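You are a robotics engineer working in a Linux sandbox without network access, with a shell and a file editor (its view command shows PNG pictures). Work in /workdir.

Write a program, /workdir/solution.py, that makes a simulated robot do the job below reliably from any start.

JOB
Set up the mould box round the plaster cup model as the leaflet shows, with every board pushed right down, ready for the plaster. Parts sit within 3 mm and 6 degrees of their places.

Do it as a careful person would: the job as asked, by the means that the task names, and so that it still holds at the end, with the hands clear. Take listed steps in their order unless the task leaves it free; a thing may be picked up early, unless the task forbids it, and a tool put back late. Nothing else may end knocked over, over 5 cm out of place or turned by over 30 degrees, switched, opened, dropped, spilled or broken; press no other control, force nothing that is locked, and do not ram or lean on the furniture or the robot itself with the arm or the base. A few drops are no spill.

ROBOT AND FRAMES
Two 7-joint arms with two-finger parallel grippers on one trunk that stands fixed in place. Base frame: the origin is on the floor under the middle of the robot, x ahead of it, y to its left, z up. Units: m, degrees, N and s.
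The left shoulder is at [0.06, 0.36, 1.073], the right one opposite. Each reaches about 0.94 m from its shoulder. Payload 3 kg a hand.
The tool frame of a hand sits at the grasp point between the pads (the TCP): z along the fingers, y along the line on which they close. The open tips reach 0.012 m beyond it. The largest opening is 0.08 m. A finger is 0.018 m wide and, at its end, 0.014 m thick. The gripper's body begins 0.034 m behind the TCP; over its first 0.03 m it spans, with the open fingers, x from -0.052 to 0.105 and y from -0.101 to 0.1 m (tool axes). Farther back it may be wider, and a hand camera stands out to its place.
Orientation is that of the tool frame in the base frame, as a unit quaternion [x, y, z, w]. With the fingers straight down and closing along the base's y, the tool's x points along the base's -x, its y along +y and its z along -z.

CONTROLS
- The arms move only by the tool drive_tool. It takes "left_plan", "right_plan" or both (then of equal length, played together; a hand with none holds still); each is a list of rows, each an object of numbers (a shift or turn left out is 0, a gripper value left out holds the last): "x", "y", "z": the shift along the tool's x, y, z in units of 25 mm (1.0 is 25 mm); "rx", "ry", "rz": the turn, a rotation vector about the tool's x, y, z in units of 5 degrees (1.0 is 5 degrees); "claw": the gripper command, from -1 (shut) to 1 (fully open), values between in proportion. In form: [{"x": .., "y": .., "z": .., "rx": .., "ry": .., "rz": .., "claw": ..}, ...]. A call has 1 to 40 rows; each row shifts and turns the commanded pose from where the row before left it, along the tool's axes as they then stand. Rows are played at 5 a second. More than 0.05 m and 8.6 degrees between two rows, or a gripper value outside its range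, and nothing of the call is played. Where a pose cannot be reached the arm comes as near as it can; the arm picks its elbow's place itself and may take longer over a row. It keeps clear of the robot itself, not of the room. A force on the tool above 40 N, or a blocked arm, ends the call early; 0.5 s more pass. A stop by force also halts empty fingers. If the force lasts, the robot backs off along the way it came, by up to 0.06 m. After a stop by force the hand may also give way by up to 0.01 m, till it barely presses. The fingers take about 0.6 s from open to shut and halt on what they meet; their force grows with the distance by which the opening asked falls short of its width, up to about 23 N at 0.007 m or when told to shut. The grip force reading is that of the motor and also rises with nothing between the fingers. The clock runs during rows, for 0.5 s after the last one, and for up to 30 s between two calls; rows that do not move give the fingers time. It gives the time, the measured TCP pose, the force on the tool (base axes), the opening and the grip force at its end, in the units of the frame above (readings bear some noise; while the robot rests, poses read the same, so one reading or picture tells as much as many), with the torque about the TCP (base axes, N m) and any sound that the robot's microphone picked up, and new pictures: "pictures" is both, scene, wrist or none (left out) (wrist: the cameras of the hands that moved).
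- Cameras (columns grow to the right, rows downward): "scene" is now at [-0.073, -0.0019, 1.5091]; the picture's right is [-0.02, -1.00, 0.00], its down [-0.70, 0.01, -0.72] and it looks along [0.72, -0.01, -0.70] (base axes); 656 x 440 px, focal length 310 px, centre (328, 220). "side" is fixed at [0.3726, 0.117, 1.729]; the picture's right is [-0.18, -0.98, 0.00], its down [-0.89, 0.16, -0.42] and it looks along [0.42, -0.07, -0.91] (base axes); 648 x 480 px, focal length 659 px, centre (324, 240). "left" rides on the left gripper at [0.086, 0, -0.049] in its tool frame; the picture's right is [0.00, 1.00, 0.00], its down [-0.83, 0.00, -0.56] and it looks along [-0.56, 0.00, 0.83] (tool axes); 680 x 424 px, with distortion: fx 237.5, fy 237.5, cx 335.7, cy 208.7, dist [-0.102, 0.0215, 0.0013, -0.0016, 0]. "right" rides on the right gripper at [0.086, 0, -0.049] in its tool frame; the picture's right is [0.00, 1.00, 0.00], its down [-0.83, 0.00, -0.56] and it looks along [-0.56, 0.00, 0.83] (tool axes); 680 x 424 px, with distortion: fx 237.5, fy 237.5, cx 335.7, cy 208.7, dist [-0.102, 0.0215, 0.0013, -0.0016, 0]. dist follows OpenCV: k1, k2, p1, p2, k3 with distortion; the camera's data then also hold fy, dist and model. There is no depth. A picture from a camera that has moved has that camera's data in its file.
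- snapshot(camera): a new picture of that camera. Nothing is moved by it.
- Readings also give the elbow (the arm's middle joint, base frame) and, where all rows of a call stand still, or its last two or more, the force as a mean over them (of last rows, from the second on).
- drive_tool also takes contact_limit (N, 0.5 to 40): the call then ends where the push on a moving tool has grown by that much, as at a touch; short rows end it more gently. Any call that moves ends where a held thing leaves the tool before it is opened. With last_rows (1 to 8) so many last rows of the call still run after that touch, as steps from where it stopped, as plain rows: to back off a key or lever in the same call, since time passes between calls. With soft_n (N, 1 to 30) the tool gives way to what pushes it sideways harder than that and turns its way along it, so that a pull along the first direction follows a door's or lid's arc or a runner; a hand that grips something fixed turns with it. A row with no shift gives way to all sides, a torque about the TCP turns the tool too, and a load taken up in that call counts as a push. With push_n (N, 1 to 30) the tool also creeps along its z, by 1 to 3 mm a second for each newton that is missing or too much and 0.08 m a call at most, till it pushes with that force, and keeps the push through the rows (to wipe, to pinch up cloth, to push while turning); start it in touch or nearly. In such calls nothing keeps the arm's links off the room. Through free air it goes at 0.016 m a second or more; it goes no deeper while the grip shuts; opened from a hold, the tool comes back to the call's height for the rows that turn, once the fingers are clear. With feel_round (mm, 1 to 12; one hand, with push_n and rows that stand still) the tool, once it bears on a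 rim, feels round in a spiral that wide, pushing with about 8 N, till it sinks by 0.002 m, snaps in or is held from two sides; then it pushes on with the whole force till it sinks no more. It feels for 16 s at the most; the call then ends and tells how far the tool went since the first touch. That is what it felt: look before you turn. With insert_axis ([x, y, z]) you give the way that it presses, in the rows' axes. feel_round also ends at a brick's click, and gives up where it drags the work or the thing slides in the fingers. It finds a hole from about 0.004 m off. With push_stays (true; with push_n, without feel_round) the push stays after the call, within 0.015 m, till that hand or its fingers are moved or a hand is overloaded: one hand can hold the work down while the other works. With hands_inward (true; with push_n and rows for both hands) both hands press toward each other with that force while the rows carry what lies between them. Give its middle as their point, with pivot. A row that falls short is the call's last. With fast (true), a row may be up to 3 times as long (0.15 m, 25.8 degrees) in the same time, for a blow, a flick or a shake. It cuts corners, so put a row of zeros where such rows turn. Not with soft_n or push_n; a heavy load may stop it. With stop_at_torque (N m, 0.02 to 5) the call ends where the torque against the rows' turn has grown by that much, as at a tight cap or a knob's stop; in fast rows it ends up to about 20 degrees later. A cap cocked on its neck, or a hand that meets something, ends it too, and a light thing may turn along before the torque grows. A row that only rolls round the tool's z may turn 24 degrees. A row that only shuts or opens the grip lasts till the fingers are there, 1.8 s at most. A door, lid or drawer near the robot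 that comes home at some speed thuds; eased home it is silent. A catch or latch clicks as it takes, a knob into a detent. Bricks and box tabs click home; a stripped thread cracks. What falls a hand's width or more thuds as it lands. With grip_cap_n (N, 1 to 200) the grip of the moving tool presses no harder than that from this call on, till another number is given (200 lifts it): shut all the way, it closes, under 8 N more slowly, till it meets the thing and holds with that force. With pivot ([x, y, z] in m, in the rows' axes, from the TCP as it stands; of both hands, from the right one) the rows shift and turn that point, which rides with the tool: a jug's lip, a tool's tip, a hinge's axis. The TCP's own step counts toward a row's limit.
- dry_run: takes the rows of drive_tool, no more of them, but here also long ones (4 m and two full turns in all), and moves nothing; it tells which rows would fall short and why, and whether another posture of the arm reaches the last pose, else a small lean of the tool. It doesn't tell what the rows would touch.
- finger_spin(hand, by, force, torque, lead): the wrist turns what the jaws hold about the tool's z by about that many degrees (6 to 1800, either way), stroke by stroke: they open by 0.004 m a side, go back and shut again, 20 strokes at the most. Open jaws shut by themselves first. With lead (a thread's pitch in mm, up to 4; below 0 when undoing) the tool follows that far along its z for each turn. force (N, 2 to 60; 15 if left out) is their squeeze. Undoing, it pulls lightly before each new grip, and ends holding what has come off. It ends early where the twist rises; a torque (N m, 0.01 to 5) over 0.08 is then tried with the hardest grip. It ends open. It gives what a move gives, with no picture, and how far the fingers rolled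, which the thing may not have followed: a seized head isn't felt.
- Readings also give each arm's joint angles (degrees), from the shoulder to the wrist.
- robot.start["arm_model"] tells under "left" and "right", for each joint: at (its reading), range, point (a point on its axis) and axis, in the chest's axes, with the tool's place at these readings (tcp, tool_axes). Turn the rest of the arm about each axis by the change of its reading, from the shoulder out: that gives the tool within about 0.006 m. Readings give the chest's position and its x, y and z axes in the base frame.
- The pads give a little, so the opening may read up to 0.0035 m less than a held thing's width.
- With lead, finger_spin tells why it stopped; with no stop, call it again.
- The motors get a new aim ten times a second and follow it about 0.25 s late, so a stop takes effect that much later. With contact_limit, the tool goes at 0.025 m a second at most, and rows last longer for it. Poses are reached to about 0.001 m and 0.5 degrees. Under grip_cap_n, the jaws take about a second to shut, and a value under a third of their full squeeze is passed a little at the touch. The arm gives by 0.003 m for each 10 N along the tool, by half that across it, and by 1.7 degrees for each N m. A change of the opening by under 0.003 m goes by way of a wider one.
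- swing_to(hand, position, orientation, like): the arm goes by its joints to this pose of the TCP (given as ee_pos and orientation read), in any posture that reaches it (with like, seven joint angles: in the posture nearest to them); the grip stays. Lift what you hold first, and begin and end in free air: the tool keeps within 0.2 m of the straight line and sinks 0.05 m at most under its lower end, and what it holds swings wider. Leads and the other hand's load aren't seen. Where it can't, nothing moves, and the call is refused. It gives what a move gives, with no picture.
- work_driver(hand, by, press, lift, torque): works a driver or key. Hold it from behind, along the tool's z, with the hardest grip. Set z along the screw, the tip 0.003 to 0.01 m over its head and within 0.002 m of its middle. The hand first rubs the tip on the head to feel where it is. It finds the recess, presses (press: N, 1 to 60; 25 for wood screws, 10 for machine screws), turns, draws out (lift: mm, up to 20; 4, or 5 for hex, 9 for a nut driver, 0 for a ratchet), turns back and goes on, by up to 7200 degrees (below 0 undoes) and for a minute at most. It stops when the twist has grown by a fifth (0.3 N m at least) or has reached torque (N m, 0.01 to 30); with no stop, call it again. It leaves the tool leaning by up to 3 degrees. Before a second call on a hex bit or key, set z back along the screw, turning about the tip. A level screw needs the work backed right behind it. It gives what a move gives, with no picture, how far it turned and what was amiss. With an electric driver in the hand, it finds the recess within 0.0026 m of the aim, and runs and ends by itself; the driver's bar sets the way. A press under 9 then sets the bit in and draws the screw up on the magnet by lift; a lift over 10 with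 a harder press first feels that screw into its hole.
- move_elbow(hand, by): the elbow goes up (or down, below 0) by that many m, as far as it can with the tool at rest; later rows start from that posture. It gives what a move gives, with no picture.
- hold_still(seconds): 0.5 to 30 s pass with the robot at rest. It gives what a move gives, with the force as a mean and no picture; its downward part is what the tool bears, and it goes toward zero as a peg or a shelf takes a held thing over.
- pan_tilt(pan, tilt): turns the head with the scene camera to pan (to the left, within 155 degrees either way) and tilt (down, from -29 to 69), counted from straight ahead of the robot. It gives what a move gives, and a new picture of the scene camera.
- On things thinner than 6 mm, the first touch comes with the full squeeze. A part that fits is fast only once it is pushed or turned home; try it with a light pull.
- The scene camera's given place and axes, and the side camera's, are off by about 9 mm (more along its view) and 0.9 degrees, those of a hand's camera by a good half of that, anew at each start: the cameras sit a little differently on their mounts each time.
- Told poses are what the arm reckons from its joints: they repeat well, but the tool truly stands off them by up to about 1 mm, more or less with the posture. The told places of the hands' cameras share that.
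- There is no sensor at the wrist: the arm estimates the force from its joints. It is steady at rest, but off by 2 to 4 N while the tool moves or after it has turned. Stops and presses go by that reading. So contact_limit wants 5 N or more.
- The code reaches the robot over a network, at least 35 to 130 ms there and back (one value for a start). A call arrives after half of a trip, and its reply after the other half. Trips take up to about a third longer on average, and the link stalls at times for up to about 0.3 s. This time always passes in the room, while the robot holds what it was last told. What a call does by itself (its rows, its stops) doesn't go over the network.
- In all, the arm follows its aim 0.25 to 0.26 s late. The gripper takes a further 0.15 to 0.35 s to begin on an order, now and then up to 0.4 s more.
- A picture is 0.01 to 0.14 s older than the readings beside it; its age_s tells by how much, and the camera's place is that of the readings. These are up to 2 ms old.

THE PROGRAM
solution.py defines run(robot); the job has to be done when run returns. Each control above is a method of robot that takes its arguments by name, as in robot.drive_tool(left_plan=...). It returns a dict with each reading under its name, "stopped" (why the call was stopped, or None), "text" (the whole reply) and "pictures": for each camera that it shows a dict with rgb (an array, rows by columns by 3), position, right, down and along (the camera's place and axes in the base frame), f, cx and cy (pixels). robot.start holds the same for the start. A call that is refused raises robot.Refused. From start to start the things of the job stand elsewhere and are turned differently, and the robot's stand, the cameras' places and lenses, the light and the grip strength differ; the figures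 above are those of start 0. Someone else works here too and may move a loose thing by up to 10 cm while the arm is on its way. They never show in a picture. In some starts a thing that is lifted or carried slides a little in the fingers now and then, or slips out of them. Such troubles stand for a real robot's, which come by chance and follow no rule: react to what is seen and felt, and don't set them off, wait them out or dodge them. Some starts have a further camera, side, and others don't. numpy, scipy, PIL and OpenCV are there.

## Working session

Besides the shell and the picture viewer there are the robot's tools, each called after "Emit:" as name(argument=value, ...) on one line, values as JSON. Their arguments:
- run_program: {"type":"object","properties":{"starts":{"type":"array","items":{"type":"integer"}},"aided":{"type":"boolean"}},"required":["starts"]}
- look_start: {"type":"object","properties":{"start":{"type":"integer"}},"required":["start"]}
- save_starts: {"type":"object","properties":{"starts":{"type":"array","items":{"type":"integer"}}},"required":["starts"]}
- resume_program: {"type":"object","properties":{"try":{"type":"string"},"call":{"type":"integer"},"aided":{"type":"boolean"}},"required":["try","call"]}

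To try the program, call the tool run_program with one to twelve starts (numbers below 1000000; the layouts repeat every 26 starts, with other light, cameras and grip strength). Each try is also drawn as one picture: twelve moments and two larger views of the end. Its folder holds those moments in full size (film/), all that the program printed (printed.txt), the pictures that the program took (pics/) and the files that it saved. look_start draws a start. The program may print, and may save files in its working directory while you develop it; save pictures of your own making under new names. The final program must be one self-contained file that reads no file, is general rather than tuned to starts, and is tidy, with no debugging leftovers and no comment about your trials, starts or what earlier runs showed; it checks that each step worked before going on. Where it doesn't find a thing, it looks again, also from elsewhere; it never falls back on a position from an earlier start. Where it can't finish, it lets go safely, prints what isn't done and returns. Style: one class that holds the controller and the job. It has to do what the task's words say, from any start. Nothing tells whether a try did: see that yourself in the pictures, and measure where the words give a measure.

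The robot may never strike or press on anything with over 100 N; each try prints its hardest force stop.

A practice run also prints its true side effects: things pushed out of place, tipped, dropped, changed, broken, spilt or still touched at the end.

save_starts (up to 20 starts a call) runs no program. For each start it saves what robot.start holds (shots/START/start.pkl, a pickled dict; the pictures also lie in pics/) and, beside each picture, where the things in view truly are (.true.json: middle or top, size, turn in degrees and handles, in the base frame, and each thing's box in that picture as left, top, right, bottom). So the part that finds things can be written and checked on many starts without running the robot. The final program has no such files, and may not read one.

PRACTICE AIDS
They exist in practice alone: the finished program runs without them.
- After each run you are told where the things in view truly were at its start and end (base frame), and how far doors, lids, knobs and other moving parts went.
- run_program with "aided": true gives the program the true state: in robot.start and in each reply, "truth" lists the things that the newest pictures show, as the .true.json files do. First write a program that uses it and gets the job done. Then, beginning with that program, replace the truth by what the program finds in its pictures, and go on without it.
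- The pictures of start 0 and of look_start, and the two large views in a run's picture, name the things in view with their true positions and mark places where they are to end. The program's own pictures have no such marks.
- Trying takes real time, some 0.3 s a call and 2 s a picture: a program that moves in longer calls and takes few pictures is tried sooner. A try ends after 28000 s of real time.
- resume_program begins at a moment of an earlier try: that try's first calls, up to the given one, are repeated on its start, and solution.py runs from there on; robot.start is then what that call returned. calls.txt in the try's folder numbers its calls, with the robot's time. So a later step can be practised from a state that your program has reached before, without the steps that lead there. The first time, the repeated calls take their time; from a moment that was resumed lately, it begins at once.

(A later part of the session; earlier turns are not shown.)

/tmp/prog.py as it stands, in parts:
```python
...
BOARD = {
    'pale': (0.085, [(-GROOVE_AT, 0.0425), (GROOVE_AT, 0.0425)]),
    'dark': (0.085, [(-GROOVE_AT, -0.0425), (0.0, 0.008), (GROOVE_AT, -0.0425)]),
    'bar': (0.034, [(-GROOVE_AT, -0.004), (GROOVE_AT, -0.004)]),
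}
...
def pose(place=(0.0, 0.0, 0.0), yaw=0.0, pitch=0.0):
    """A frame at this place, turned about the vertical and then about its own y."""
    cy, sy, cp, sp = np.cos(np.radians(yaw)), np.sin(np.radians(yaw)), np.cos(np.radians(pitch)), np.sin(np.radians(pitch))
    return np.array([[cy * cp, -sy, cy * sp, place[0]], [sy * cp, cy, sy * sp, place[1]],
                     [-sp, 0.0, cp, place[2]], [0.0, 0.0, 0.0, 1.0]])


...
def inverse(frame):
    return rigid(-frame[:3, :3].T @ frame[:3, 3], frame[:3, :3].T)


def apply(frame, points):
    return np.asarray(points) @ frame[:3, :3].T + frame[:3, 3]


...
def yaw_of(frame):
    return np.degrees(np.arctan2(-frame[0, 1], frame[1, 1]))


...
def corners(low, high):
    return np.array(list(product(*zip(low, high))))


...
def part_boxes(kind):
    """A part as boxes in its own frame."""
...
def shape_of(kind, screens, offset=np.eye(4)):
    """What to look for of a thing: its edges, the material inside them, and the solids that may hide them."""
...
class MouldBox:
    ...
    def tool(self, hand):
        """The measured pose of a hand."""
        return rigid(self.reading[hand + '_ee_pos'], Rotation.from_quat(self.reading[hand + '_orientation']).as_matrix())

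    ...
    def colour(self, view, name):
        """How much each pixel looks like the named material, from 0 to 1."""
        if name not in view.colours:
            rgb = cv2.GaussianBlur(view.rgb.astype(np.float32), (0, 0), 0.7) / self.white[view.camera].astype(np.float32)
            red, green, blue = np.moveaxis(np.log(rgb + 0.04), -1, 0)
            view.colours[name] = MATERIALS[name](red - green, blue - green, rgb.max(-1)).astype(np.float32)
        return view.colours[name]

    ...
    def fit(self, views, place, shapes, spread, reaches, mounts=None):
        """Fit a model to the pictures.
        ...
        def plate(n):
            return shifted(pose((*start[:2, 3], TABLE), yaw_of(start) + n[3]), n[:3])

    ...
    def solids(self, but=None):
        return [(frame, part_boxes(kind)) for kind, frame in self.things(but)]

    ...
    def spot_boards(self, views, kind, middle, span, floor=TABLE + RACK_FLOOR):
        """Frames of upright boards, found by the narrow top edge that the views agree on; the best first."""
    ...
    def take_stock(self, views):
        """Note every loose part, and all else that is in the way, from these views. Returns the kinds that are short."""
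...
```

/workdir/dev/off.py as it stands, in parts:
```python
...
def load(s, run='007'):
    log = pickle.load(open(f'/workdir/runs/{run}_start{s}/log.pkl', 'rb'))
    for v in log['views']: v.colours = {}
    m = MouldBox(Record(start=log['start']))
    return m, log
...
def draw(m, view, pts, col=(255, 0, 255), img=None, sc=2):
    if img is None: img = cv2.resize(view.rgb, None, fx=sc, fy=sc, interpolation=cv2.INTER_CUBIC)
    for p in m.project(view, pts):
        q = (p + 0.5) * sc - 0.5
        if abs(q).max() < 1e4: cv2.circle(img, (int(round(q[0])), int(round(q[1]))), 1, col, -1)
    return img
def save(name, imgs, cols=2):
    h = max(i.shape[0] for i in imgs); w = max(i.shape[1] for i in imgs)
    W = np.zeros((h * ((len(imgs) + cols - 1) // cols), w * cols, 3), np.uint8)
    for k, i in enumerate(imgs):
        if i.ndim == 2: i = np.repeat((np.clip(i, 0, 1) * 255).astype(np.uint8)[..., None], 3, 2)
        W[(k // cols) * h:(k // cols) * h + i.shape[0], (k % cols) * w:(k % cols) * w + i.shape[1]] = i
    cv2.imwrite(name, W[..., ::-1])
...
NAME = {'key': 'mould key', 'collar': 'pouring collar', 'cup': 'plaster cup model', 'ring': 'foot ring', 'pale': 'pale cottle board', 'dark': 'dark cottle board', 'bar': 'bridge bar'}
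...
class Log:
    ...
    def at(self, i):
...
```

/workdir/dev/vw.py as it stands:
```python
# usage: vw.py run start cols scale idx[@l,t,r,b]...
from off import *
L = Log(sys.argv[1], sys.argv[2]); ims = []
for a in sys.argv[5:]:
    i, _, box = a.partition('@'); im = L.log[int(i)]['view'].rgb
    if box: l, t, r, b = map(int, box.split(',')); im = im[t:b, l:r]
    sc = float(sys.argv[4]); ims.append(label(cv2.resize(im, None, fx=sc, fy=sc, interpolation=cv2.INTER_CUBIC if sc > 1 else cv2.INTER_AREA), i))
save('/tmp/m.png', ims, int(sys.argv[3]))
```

```bash
cd /workdir/dev && cat > t19.py <<'E'
from off import *
run=sys.argv[1]
def fit3(m,v,kind,base,grip):
    screens=m.solids()+[(m.plate,part_boxes('plate'))]
    pivot=pose(grip[:3,3])
    return m.fit([v],lambda n: base@pivot@pose((n[0],0,n[1]),0,n[2])@inverse(pivot),[shape_of(kind,screens)],(0.002,0.002,1.5),(8,4,2))
for d in sorted(glob.glob(f'/workdir/runs/{int(run):03d}_start*')):
    s=d.split('start')[1]; L=Log(run,s); vi=None; cur=None
    for l in open(d+'/notes.txt'):
        w=l.split()
        if w[0]=='[view': vi=int(w[1]); continue
        if w[2]=='STEP': kind=w[3]; cur=None
        if w[2]=='taken' and kind in BOARD:
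            m,v=L.at(vi); g0=m.load.grip; f=fit3(m,v,kind,v.tool@inverse(g0),g0); ref=f.numbers
            cur='%s %s al %3.0f ref %s %.2f |'%(s,kind,g0[0,3]*1e3,(ref*(1e3,1e3,1)).round(1),f.share); bias=inverse(v.tool@inverse(g0))@f.frame
        if w[2]=='held' and cur:
            m,v=L.at(vi); f=fit3(m,v,kind,v.tool@inverse(g0)@bias,g0)
            H=BOARD[kind][0]; ch=inverse(v.tool@inverse(g0)@bias)@f.frame
            dd=(apply(ch,[(-.08,0,0),(.08,0,0)])-[(-.08,0,0),(.08,0,0)])*1e3
            cur+=' %s %.2f [bx %.1f z %.1f %.1f]'%((f.numbers*(1e3,1e3,1)).round(1),f.share,dd[0,0],dd[0,2],dd[1,2])
        if w[2]=='PUSH' and cur: print(cur); cur=None
E
python t19.py 9
```

```text
104 pale al   0 ref [-0.3 -0.  -0.3] 0.94 | [-0.3 -0.3 -0.3] 0.87 [bx 0.1 z -0.7 0.1] [-0.3 -0.3 -0.3] 0.89 [bx 0.1 z -0.7 0.2]
104 pale al  -0 ref [-0.2  0.2 -0.1] 0.95 | [-0.4 -0.3 -0.4] 0.89 [bx 0.2 z -0.8 0.3] [-0.4 -0.2 -0.4] 0.88 [bx 0.1 z -0.8 0.3]
104 dark al -18 ref [ 1.1 -0.6 -0.5] 0.80 | [-0.8  0.4  0.1] 0.91 [bx -1.0 z 0.5 0.2] [-0.6  0.3 -0. ] 0.91 [bx -0.6 z 0.2 0.3]
104 dark al  18 ref [-1.9  0.9  0.2] 0.79 | [ 0.3 -0.1 -0. ] 0.78 [bx 0.4 z -0.2 -0.1] [ 0.7 -0.4  0. ] 0.80 [bx 0.6 z -0.3 -0.4]
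104 dark al  18 ref [ 0.2 -0.6 -0.5] 0.97 | [-0.5  0.4  0.3] 0.99 [bx -0.8 z 0.8 0.1] [-0.1  0.   0.3] 1.00 [bx -0.5 z 0.6 -0.3]
104 bar al  35 ref [-0.   0.  -1.3] 0.74 | [1.  1.1 0.5] 0.81 [bx 0.7 z 2.1 0.7] [0.3 1.  0.7] 0.84 [bx -0.0 z 2.4 0.5]
106 pale al   0 ref [-0.2 -0.  -0.5] 0.92 | [-0.1  0.1  0. ] 0.94 [bx -0.1 z 0.2 0.1] [-0.  -0.   0.1] 0.94 [bx -0.1 z 0.1 -0.1]
106 pale al -18 ref [ 0.   0.  -0.2] 0.87 | [-0.2  0.1 -0. ] 0.83 [bx -0.1 z 0.0 0.1] [-0.2  0.1 -0.1] 0.85 [bx -0.1 z 0.0 0.2]
106 dark al -18 ref [ 2.2 -0.7  1.8] 0.84 | [ 0.4 -0.1  0.2] 0.81 [bx 0.1 z 0.1 -0.5] [ 0.3 -0.1  0.2] 0.83 [bx 0.0 z 0.1 -0.5]
106 dark al -17 ref [ 1.6 -1.   1.3] 0.71 | [-0. -0. -0.] 0.83 [bx -0.0 z -0.1 -0.0] [-0.2  0.1 -0.1] 0.85 [bx -0.0 z -0.1 0.3]
106 bar al  -1 ref [0.1 0.3 0.1] 0.88 | [-0.1  0.3  0.2] 0.87 [bx -0.2 z 0.6 0.0] [-0.1  0.4  0.2] 0.88 [bx -0.3 z 0.7 0.0]
107 pale al   0 ref [-0.2  0.6 -0.1] 0.92 | [-0.  -0.5 -0.2] 0.89 [bx 0.2 z -0.7 -0.2] [-0.  -0.4 -0.2] 0.94 [bx 0.3 z -0.7 -0.1]
107 pale al  -0 ref [-0.2  0.4 -0.2] 0.94 | [-0.3 -0.2 -0.2] 0.88 [bx -0.0 z -0.5 0.1] [-0.3 -0.1 -0.2] 0.93 [bx -0.1 z -0.4 0.1]
107 dark al  18 ref [-0.1 -0.  -0.3] 0.95 | [-0.  -0.1 -0.1] 0.90 [bx 0.1 z -0.3 0.0] [-0.  -0.1 -0.1] 0.90 [bx 0.1 z -0.2 0.0]
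107 dark al  18 ref [ 0.2  0.2 -0.2] 0.92 | [-0.  0. -0.] 0.94 [bx 0.0 z -0.0 0.0] [-0.  -0.1  0.1] 0.81 [bx -0.1 z 0.1 -0.2]
107 bar al  69 ref [0.1 0.6 0.6] 0.81 | [ 0.6 -0.1  0.2] 0.85 [bx 0.5 z 0.3 -0.2] [0.1 0.  0.1] 0.94 [bx 0.0 z 0.1 -0.0]
108 pale al  -1 ref [-0.2  0.8 -0.1] 0.56 | [0. 0. 0.] 0.80 [bx -0.0 z 0.1 0.0] [ 0.  0. -0.] 0.85 [bx 0.1 z -0.0 0.1]
108 pale al  -1 ref [-0.5  1.3 -0.6] 0.85 | [ 0.3 -0.7  0.4] 0.94 [bx -0.3 z -0.1 -1.3] [ 0.2 -0.8  0.4] 0.89 [bx -0.4 z -0.2 -1.4]
108 dark al -18 ref [-0.3  0.5  0. ] 0.80 | [ 0.4 -0.3 -0.1] 0.78 [bx 0.5 z -0.3 -0.2] [ 0.  -0.1 -0. ] 0.81 [bx 0.1 z -0.2 -0.1]
108 dark al -18 ref [-0.5  0.4 -0.2] 0.80 | [-0.3  0.1  0.1] 0.69 [bx -0.5 z 0.3 -0.1] [-0.5  0.2 -0.3] 0.70 [bx -0.1 z -0.1 0.6]
108 dark al -17 ref [ 0.8  0.3 -0.1] 0.78 | [-0.1 -0.  -0. ] 0.84 [bx -0.1 z -0.0 -0.0] [-0.2  0.1  0.1] 0.78 [bx -0.4 z 0.2 -0.2]
108 bar al   1 ref [-0.2 -0.1  0.3] 0.79 | [0.6 0.7 1. ] 0.86 [bx 0.0 z 2.1 -0.7] [0.7 0.6 1.4] 0.84 [bx -0.1 z 2.5 -1.3]
109 pale al   0 ref [ 0.1 -0.4 -0.2] 0.76 | [-0.   0.1 -0. ] 0.72 [bx -0.0 z 0.0 0.1] [-0.1  0.1 -0. ] 0.73 [bx -0.1 z 0.1 0.1]
109 pale al  -0 ref [ 0.2 -0.2 -0.2] 0.82 | [-0.1  0.1  0.1] 0.87 [bx -0.2 z 0.2 0.0] [-0.1  0.1  0.1] 0.94 [bx -0.2 z 0.2 -0.0]
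109 dark al  18 ref [ 1.5 -1.3 -0.9] 0.77 | [-0.6  0.3  0.2] 0.78 [bx -0.9 z 0.7 0.1] [-0.8  0.5  0.3] 0.76 [bx -1.2 z 0.9 0.2]
109 dark al  18 ref [ 0.  -0.4 -0.5] 0.94 | [-0.3  0.2  0.1] 0.90 [bx -0.4 z 0.3 0.1] [-0.1  0.   0.1] 0.90 [bx -0.2 z 0.2 -0.1]
109 dark al  18 ref [ 1.4 -0.7 -0.6] 0.85 | [-0.4  0.2  0.1] 0.81 [bx -0.5 z 0.4 0.1] [-0.4  0.2  0.2] 0.86 [bx -0.6 z 0.4 0.0]
109 dark al  18 ref [-0.7 -0.1 -0.4] 0.90 | [ 0. -0.  0.] 0.95 [bx 0.0 z -0.0 -0.1] [-0.1 -0.   0.1] 0.97 [bx -0.1 z 0.1 -0.1]
109 bar al  53 ref [ 0.2  0.1 -0.5] 0.86 | [0.2 0.  0.3] 0.70 [bx 0.1 z 0.6 -0.1] [0.3 0.1 0.2] 0.62 [bx 0.2 z 0.6 -0.0]
110 pale al  -0 ref [ 0.3 -0.3 -0.8] 0.68 | [-0.1  0.2  0.1] 0.67 [bx -0.3 z 0.3 0.0] [-0.2  0.3  0.2] 0.71 [bx -0.4 z 0.5 0.1]
110 pale al  -1 ref [-0.1  0.4 -0.4] 0.70 | [-0.  -0.3  0.3] 0.89 [bx -0.4 z 0.0 -0.7] [-0.1 -0.1  0.2] 0.84 [bx -0.4 z 0.1 -0.4]
110 dark al -18 ref [ 0.1  0.1 -0.1] 0.79 | [ 0.1 -0.2 -0.1] 0.64 [bx 0.3 z -0.3 0.0] [ 0.2 -0.2 -0.1] 0.76 [bx 0.3 z -0.2 -0.0]
110 dark al -18 ref [ 1.2 -0.6 -0.4] 0.75 | [-0.5  0.2  0.1] 0.79 [bx -0.6 z 0.3 0.1] [-0.7  0.3  0.1] 0.78 [bx -0.8 z 0.4 0.1]
110 bar al  19 ref [-0.2  0.3 -0.1] 0.79 | [0.1 0.  0.1] 0.86 [bx 0.0 z 0.2 -0.1] [0.2 0.1 0.2] 0.87 [bx 0.0 z 0.4 -0.2]
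111 pale al   0 ref [ 0.2 -0.3 -0.1] 0.60 | [-0.1  0.3  0. ] 0.54 [bx -0.1 z 0.3 0.3] [-0.1  0.2 -0. ] 0.49 [bx -0.0 z 0.2 0.3]
111 pale al   0 ref [-0.   0.2 -0. ] 0.62 | [-0.6 -0.1 -0.4] 0.54 [bx -0.0 z -0.7 0.5] [-0.6 -0.2 -0.4] 0.56 [bx -0.0 z -0.7 0.4]
111 dark al  18 ref [ 4.6 -2.5 -1.5] 0.61 | [-0.1  0.  -0.2] 0.63 [bx 0.2 z -0.3 0.2] [-0.  -0.  -0.1] 0.63 [bx 0.2 z -0.2 0.1]
111 dark al -18 ref [ 1.  -0.4 -0.3] 0.76 | [-0.3  0.2  0.3] 0.78 [bx -0.7 z 0.5 -0.2] [-0.1  0.   0.1] 0.72 [bx -0.2 z 0.1 -0.1]
111 bar al  -0 ref [-1.2 -2.1 -1.8] 0.66 | [0.  0.6 0.3] 0.62 [bx -0.2 z 1.1 0.1] [0.1 0.7 0.4] 0.63 [bx -0.2 z 1.2 0.1]
112 pale al   0 ref [ 0.2 -0.2 -0.2] 0.90 | [ 0.2 -0.2 -0.1] 0.54 [bx 0.3 z -0.4 -0.1] [ 0.2 -0.2 -0.1] 0.67 [bx 0.3 z -0.4 -0.1]
112 pale al  -0 ref [ 0.6 -0.4 -0.4] 0.61 | [ 0.  -0.1 -0. ] 0.60 [bx 0.1 z -0.1 0.0] [-0. -0.  0.] 0.57 [bx -0.0 z -0.0 -0.1]
112 dark al  18 ref [ 0.6 -0.6 -0.4] 0.92 | [-0.7  0.3  0.1] 0.81 [bx -0.8 z 0.4 0.2] [-0.7  0.3  0.1] 0.84 [bx -0.8 z 0.5 0.2]
112 dark al  18 ref [ 1.  -0.7 -0.6] 0.53 | [ 0.8 -0.5  0.1] 0.66 [bx 0.6 z -0.3 -0.7] [ 0.5 -0.2 -0.1] 0.60 [bx 0.6 z -0.4 -0.1]
112 bar al  53 ref [-0.3 -0.3 -1.3] 0.44 | [0.4 0.  0.3] 0.48 [bx 0.2 z 0.7 -0.1] [0.7 0.1 0.3] 0.53 [bx 0.5 z 0.8 -0.1]
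113 pale al  -0 ref [ 0.6 -0.6 -0.7] 0.49 | [-1.   1.3  0.7] 0.47 [bx -2.1 z 2.3 0.2] [-0.5  0.7  0.4] 0.55 [bx -1.1 z 1.2 0.1]
113 pale al  -0 ref [-0.2  0.2 -0.2] 0.60 | [-0.3  0.4  0. ] 0.63 [bx -0.3 z 0.4 0.3] [-0.2  0.2 -0. ] 0.68 [bx -0.1 z 0.1 0.3]
113 dark al  18 ref [-2.2  1.1  0.2] 0.54 | [-0. -0.  0.] 0.62 [bx -0.1 z 0.0 -0.1] [-0.4  0.1  0.1] 0.62 [bx -0.5 z 0.3 0.0]
113 dark al  18 ref [-2.8  1.5  0.4] 0.54 | [ 0.2 -0.2  0. ] 0.53 [bx 0.1 z -0.1 -0.2] [-0.1  0.   0. ] 0.51 [bx -0.1 z 0.0 -0.0]
113 bar al  69 ref [-1.3  0.9 -0.1] 0.57 | [-1.6  0.3  0.3] 0.62 [bx -1.8 z 1.1 0.3] [-1.8  0.3  0.2] 0.64 [bx -1.9 z 0.9 0.3]
114 pale al   0 ref [-0.2  0.  -0.4] 0.78 | [-0.1  0.1  0.1] 0.83 [bx -0.1 z 0.1 -0.0] [-0.1  0.4  0.2] 0.90 [bx -0.4 z 0.7 0.0]
114 pale al   1 ref [0.  0.2 0.1] 0.94 | [-0.1 -3.  -2.8] 0.79 [bx 4.0 z -6.9 1.0] [-0.1 -3.  -2.7] 0.78 [bx 3.9 z -6.8 0.9]
115 pale al   0 ref [-0.7  1.6 -0.1] 0.48 | [ 0.   0.6 -0.4] 0.49 [bx 0.6 z -0.0 1.2] [ 0.   0.6 -0.5] 0.50 [bx 0.6 z -0.0 1.3]
115 pale al -18 ref [-0.2  0.2 -0.3] 0.47 | [ 0.  -0.   0.1] 0.58 [bx -0.0 z 0.0 -0.1] [-0. -0.  0.] 0.54 [bx -0.1 z -0.0 -0.1]
115 dark al -18 ref [0.8 0.  0.7] 0.75 | [-1.3  0.6 -0. ] 0.71 [bx -1.3 z 0.6 0.7] [-1.5  0.6 -0.5] 0.70 [bx -0.8 z 0.0 1.5]
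115 dark al -19 ref [ 0.3 -0.2  0.4] 0.79 | [-1.3  0.4 -0.9] 0.69 [bx -0.0 z -0.6 2.0] [-0.1  0.  -0. ] 0.59 [bx -0.1 z 0.0 0.0]
```

```bash
cd /workdir && for s in 106 108 111 113; do echo == $s; grep -B3 -A2 -E 'PUSH . (True|False) 0.0(3|4)' runs/009_start$s/notes.txt | grep -E 'PUSH|held|!' | cut -c1-200 | head -9; done; grep -h pressed runs/009_start*/notes.txt | awk '{printf "%s ", $4}'
```

```text
== 106
 312  446.2 held [-0.0002 -0.      0.0001  0.0041 -0.0019  0.0014] 0.8583 0.0086
 315  453.6   ! drive_tool stopped in row 22 (right hand): the force on the tool changed by as much as was asked; the
 315  453.6 PUSH 0 True 0.0359 before [ 0.0006 -0.0003  0.0004] [-0.0723  0.2277 -0.3199] after [ 0.0016 -0.0003] [-0.6  0.4  2.2]
 317  455.0 held [ 0.0014  0.0001 -0.0003 -0.0074  0.0078  0.    ] 0.8571 0.0086
 319  458.0   ! drive_tool stopped in row 6 (right hand): the force on the tool changed by as much as was asked; the 
 319  458.0 PUSH 1 True 0.0357 before [-0.0003  0.      0.0005] [ 0.019  -0.2727  0.0044] after [ 0.0002 -0.0004] [-2.3 -0.4  3.3]
 321  459.4 held [ 0.     -0.      0.      0.0013  0.0011  0.0013] 0.8067 0.0086
 324  463.4   ! drive_tool stopped in row 6 (right hand): the force on the tool changed by as much as was asked; the 
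 324  463.4 PUSH 2 True 0.0361 before [-0.0003  0.0002  0.0002] [ 0.1708 -0.2276 -0.018 ] after [ 0.0002 -0.0007] [-2.3 -2.   4.5]
== 108
 265  382.6 held [ 0.0001 -0.     -0.      0.     -0.0002  0.    ] 0.8244 0.0087
 269  391.2   ! drive_tool stopped in row 24 (right hand): the force on the tool changed by as much as was asked; the
 269  391.2 PUSH 0 True 0.0354 before [0.0005 0.     0.0003] [ 0.1019 -0.251   0.1945] after [ 0.0005 -0.0004] [-1.1 -0.1  1.3]
 271  392.6 held [ 0.0007 -0.0001  0.0004 -0.0049 -0.0326 -0.0011] 0.8148 0.0087
 274  397.2   ! drive_tool stopped in row 7 (right hand): the force on the tool changed by as much as was asked; the 
 274  397.2 PUSH 1 True 0.0358 before [-0.0002  0.0005  0.0003] [-0.1273 -0.3296  0.0322] after [-0.0009 -0.0002] [-0.4 -0.2  2. ]
 276  398.5 held [-0.0008  0.      0.0003 -0.0032 -0.0484 -0.    ] 0.9052 0.0087
 279  403.3   ! drive_tool stopped in row 7 (right hand): the force on the tool changed by as much as was asked; the 
 279  403.3 PUSH 2 True 0.0364 before [-0.0002 -0.0001 -0.0005] [-0.0209 -0.1861  0.1501] after [-0.0008 -0.0007] [-1.3 -1.1  2.3]
== 111
 318  463.3 held [ 0.0003 -0.     -0.0002 -0.0009 -0.0016 -0.0006] 0.8618 0.0086
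 322  471.6   ! drive_tool stopped in row 21 (right hand): the force on the tool changed by as much as was asked; the
 322  471.6 PUSH 0 True 0.0403 before [0.0005 0.0002 0.0003] [-0.242  -0.2738  0.2756] after [ 0.0001 -0.0005] [-2.1  0.4 -0.6]
 324  473.0 held [ 0.      0.0001  0.     -0.0118 -0.0009 -0.0015] 0.8689 0.0086
== 113
 304  451.5 held [-0.0001  0.0001  0.0001 -0.0002 -0.0005  0.0007] 0.9474 0.0084
 307  458.9   ! drive_tool stopped in row 22 (right hand): the force on the tool changed by as much as was asked; the
 307  458.9 PUSH 0 True 0.0404 before [0.0004 0.0003 0.    ] [-0.0363 -0.262  -0.0934] after [-0.0002 -0.0005] [-0.1 -0.3  0.3]
 309  460.3 held [-0.0002 -0.0001  0.0003 -0.0001 -0.0062 -0.0012] 0.8158 0.0084
0.0002 0.0001 0.0016 0.0000 -0.0003 0.0002 -0.0003 -0.0005 -0.0005 -0.0007 -0.0003 -0.0004 0.0006 -0.0003 -0.0008 -0.0002 -0.0003 -0.0005 -0.0000 -0.0010 0.0008 0.0004 0.0001 0.0001 -0.0001 0.0008 -0.0000 0.0020 0.0002 -0.0001 0.0002 -0.0002 -0.0007 -0.0009 -0.0006 0.0004 0.0005 0.0006 0.0002 -0.0007 0.0011 0.0004 0.0004 0.0006 0.0001 -0.0003 -0.0009 0.0011 0.0005 0.0005 0.0003 
```

```bash
cd /workdir && cat dev/t14.py; grep -B8 -A12 -m1 -E 'PUSH . (True|False) 0.03' runs/009_start106/notes.txt | grep -E 'view|PUSH' | cut -c1-100; grep -B8 -A12 -m1 -E 'PUSH . (True|False) 0.03' runs/009_start108/notes.txt | grep -E 'view|PUSH'| cut -c1-100
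```

```text
from off import *
# truth of a named thing along a log
run,s,name,a,b=sys.argv[1],sys.argv[2],NAME.get(sys.argv[3],sys.argv[3]),int(sys.argv[4]),int(sys.argv[5])
L=Log(run,s)
for i in range(a,min(b+1,len(L.log))):
    e=L.log[i]; v=e['view']
    print(i,e['call'],v.camera[0],v.tool[:3,3].round(3),[(t['centre'],t['yaw'],t['tilt'],t.get('foot_top_z')) for t in e['truth'] if t['name']==name])
      [view 93 call 310]
      [view 94 call 312]
 315  453.6 PUSH 0 True 0.0359 before [ 0.0006 -0.0003  0.0004] [-0.0723  0.2277 -0.3199] after [ 0.
      [view 95 call 317]
 319  458.0 PUSH 1 True 0.0357 before [-0.0003  0.      0.0005] [ 0.019  -0.2727  0.0044] after [ 0.
      [view 96 call 321]
 324  463.4 PUSH 2 True 0.0361 before [-0.0003  0.0002  0.0002] [ 0.1708 -0.2276 -0.018 ] after [ 0.
      [view 97 call 326]
      [view 84 call 263]
      [view 85 call 265]
 269  391.2 PUSH 0 True 0.0354 before [0.0005 0.     0.0003] [ 0.1019 -0.251   0.1945] after [ 0.000
      [view 86 call 271]
 274  397.2 PUSH 1 True 0.0358 before [-0.0002  0.0005  0.0003] [-0.1273 -0.3296  0.0322] after [-0.
      [view 87 call 276]
 279  403.3 PUSH 2 True 0.0364 before [-0.0002 -0.0001 -0.0005] [-0.0209 -0.1861  0.1501] after [-0.
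      [view 88 call 281]
```

```bash
cd /workdir/dev && python t14.py 9 106 pale 93 99; python t14.py 9 106 dark 93 99;  python t14.py 9 106 "casting plate" 93 99; python t14.py 9 108 pale 84 90; python t14.py 9 108 dark 84 90; python vw.py 9 106 3 1.6 94@220,0,460,260 95@220,0,460,260 96@220,0,460,260
```

```text
93 310 r [0.642 0.002 0.943] [([0.614, 0.072, 0.801], 77.0, 0, [0.759, 0.844]), ([0.73, 0.046, 0.801], 77.0, 0, [0.759, 0.844])]
94 312 r [0.64  0.004 0.93 ] [([0.614, 0.072, 0.801], 77.0, 0, [0.759, 0.844]), ([0.73, 0.046, 0.801], 77.0, 0, [0.759, 0.844])]
95 317 r [0.64  0.005 0.88 ] [([0.614, 0.072, 0.801], 77.0, 0, [0.759, 0.844]), ([0.73, 0.046, 0.802], 77.0, 1, [0.759, 0.844])]
96 321 r [0.639 0.005 0.88 ] [([0.614, 0.072, 0.801], 77.0, 0, [0.759, 0.844]), ([0.729, 0.045, 0.803], 77.0, 2, [0.759, 0.847])]
97 326 r [0.642 0.003 0.881] [([0.615, 0.071, 0.802], 78.0, 1, [0.759, 0.844]), ([0.73, 0.045, 0.801], 77.0, 0, [0.759, 0.844])]
98 330 r [0.641 0.004 0.839] [([0.613, 0.071, 0.802], 77.0, 1, [0.759, 0.844]), ([0.73, 0.045, 0.802], 77.0, 1, [0.759, 0.844])]
99 340 r [0.642 0.004 0.906] [([0.614, 0.071, 0.801], 77.0, 0, [0.759, 0.844]), ([0.73, 0.046, 0.801], 77.0, 0, [0.759, 0.844])]
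93 310 r [0.642 0.002 0.943] [([0.658, -0.001, 0.906], -12.0, 0, [0.864, 0.949]), ([0.685, 0.117, 0.802], -13.0, 0, [0.759, 0.844])]
94 312 r [0.64  0.004 0.93 ] [([0.657, 0.0, 0.894], -12.0, 1, [0.85, 0.938]), ([0.685, 0.117, 0.802], -13.0, 0, [0.759, 0.844])]
95 317 r [0.64  0.005 0.88 ] [([0.658, 0.001, 0.844], -12.0, 2, [0.799, 0.889]), ([0.685, 0.117, 0.802], -13.0, 0, [0.759, 0.844])]
96 321 r [0.639 0.005 0.88 ] [([0.657, 0.001, 0.844], -12.0, 2, [0.798, 0.89]), ([0.685, 0.117, 0.802], -13.0, 0, [0.759, 0.844])]
97 326 r [0.642 0.003 0.881] [([0.659, 0.0, 0.845], -12.0, 2, [0.8, 0.89]), ([0.685, 0.116, 0.802], -13.0, 0, [0.759, 0.844])]
98 330 r [0.641 0.004 0.839] [([0.658, 0.0, 0.803], -12.0, 1, [0.759, 0.847]), ([0.685, 0.116, 0.802], -13.0, 0, [0.759, 0.844])]
99 340 r [0.642 0.004 0.906] [([0.658, 0.0, 0.802], -13.0, 0, [0.759, 0.844]), ([0.685, 0.116, 0.802], -13.0, 0, [0.759, 0.844])]
93 310 r [0.642 0.002 0.943] [([0.672, 0.058, 0.769], -103.0, 0, [0.74, 0.798])]
94 312 r [0.64  0.004 0.93 ] [([0.672, 0.058, 0.769], -103.0, 0, [0.74, 0.798])]
95 317 r [0.64  0.005 0.88 ] [([0.672, 0.058, 0.769], -103.0, 0, [0.74, 0.798])]
96 321 r [0.639 0.005 0.88 ] [([0.672, 0.058, 0.769], -103.0, 0, [0.74, 0.798])]
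97 326 r [0.642 0.003 0.881] [([0.672, 0.058, 0.769], -103.0, 0, [0.74, 0.798])]
98 330 r [0.641 0.004 0.839] [([0.672, 0.058, 0.769], -103.0, 0, [0.74, 0.798])]
99 340 r [0.642 0.004 0.906] [([0.672, 0.058, 0.769], -103.0, 0, [0.74, 0.798])]
84 263 r [0.643 0.109 0.944] [([0.604, 0.047, 0.801], 94.0, 0, [0.759, 0.844]), ([0.723, 0.054, 0.801], 93.0, 0, [0.759, 0.844])]
85 265 r [0.643 0.11  0.929] [([0.604, 0.047, 0.801], 94.0, 0, [0.759, 0.844]), ([0.723, 0.054, 0.801], 93.0, 0, [0.759, 0.844])]
86 271 r [0.641 0.108 0.878] [([0.607, 0.047, 0.802], 93.0, 3, [0.759, 0.844]), ([0.729, 0.054, 0.802], 93.0, 9, [0.759, 0.845])]
87 276 r [0.641 0.109 0.878] [([0.606, 0.047, 0.802], 93.0, 2, [0.759, 0.844]), ([0.733, 0.054, 0.801], 93.0, 15, [0.759, 0.843])]
88 281 r [0.643 0.108 0.878] [([0.608, 0.047, 0.802], 93.0, 5, [0.759, 0.844]), ([0.733, 0.054, 0.801], 93.0, 15, [0.759, 0.843])]
89 285 r [0.64  0.108 0.878] [([0.606, 0.047, 0.802], 93.0, 3, [0.759, 0.844]), ([0.734, 0.054, 0.801], 93.0, 15, [0.759, 0.843])]
90 290 r [0.64  0.11  0.877] [([0.606, 0.048, 0.803], 94.0, 2, [0.759, 0.847]), ([0.735, 0.055, 0.801], 93.0, 18, [0.759, 0.843])]
84 263 r [0.643 0.109 0.944] [([0.826, -0.133, 0.788], -9.0, 0, [0.746, 0.831]), ([0.661, 0.11, 0.907], 3.0, 0, [0.864, 0.95])]
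85 265 r [0.643 0.11  0.929] [([0.826, -0.133, 0.788], -9.0, 0, [0.746, 0.831]), ([0.661, 0.11, 0.893], 3.0, 0, [0.849, 0.936])]
86 271 r [0.641 0.108 0.878] [([0.826, -0.133, 0.788], -9.0, 0, [0.746, 0.831]), ([0.661, 0.109, 0.843], 3.0, 3, [0.797, 0.89])]
87 276 r [0.641 0.109 0.878] [([0.826, -0.133, 0.788], -9.0, 0, [0.746, 0.831]), ([0.66, 0.11, 0.844], 3.0, 3, [0.797, 0.89])]
88 281 r [0.643 0.108 0.878] [([0.826, -0.133, 0.788], -9.0, 0, [0.746, 0.831]), ([0.662, 0.11, 0.844], 3.0, 2, [0.798, 0.889])]
89 285 r [0.64  0.108 0.878] [([0.826, -0.133, 0.788], -9.0, 0, [0.746, 0.831]), ([0.66, 0.109, 0.844], 3.0, 3, [0.797, 0.891])]
90 290 r [0.64  0.11  0.877] [([0.826, -0.133, 0.788], -9.0, 0, [0.746, 0.831]), ([0.659, 0.111, 0.843], 3.0, 2, [0.797, 0.889])]
```

View /tmp/m.png

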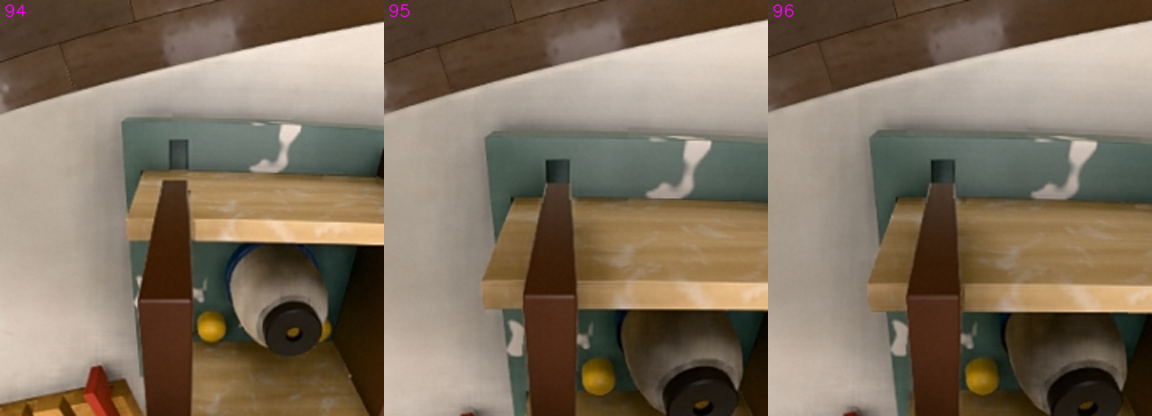

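```bash
cd /workdir/dev && grep -A40 'left the tool' ../runs/009_start114/notes.txt | cut -c1-120 | head -24; cat > a.py <<'E'
from off import *
L=Log(9,114)
idx=[int(a) for a in sys.argv[1:]]
m,v=L.at(idx[-1]); views=[L.at(i)[1] for i in idx]
fr=m.spot_boards(views,'dark',m.plate[:3,3],0.4)
print([(f[:3,3],yaw_of(f)) for f in fr])
print([(t['centre'],t['yaw'],t['tilt']) for t in L.log[idx[-1]]['truth'] if t['name']==NAME['dark']])
m.take_stock(views); print([(p.kind,p.frame[:3,3],p.share) for p in m.loose])
ims=[]
for v in views[:4]:
    im=v.rgb.copy()
    for p in m.loose: im=draw(m,v,apply(p.frame,corners(*((-.08,0,0),(.08,0,BOARD[p.kind][0])))),img=im,sc=1)
    ims+=[im,m.colour(v,'dark top')]
save('/tmp/m.png',ims,2)
E
```

```text
 316  439.0   ! drive_tool stopped in row 2 (right hand): the held thing left the tool; the commanded pose is now the
      [view 95 call 319]
      [view 96 call 322]
      [view 97 call 324]
      [view 98 call 326]
      [view 99 call 328]
      [view 100 call 330]
 330  456.4 survey {} [0.6596 0.0589]
 330  456.4 STEP dark ('right', 0.4378090788112477, ([0.018, 0.   , 0.079]), 7.016709298534876e-15)
      [view 101 call 332]
 332  466.8 hover dark None
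      [view 102 call 335]
      [view 103 call 337]
      [view 104 call 339]
      [view 105 call 341]
      [view 106 call 343]
 343  481.6 survey {} [0.6602 0.0588]
 343  481.6 STEP dark ('right', 0.4391855416997734, ([0.018, 0.   , 0.079]), 7.016709298534876e-15)
      [view 107 call 345]
 345  491.9 hover dark None
      [view 108 call 348]
      [view 109 call 350]
      [view 110 call 352]
      [view 111 call 354]
```

```bash
cd /workdir/dev && python a.py 96 97 98 99 100
```

```text
[(array([ 0.756 , -0.1989,  0.746 ]), np.float64(141.0)), (array([ 0.764 , -0.1109,  0.746 ]), np.float64(141.0)), (array([0.426 , 0.4271, 0.746 ]), np.float64(93.0)), (array([0.47  , 0.3431, 0.746 ]), np.float64(90.0))]
[([0.795, -0.136, 0.788], -39.0, 0), ([0.755, -0.2, 0.788], -39.0, 0)]
[('dark', array([ 0.755 , -0.1996,  0.746 ]), np.float64(0.878003696857671)), ('dark', array([ 0.767, -0.113,  0.746]), np.float64(0.5)), ('bar', array([ 0.8483, -0.0848,  0.746 ]), np.float64(0.8705357142857143))]
```

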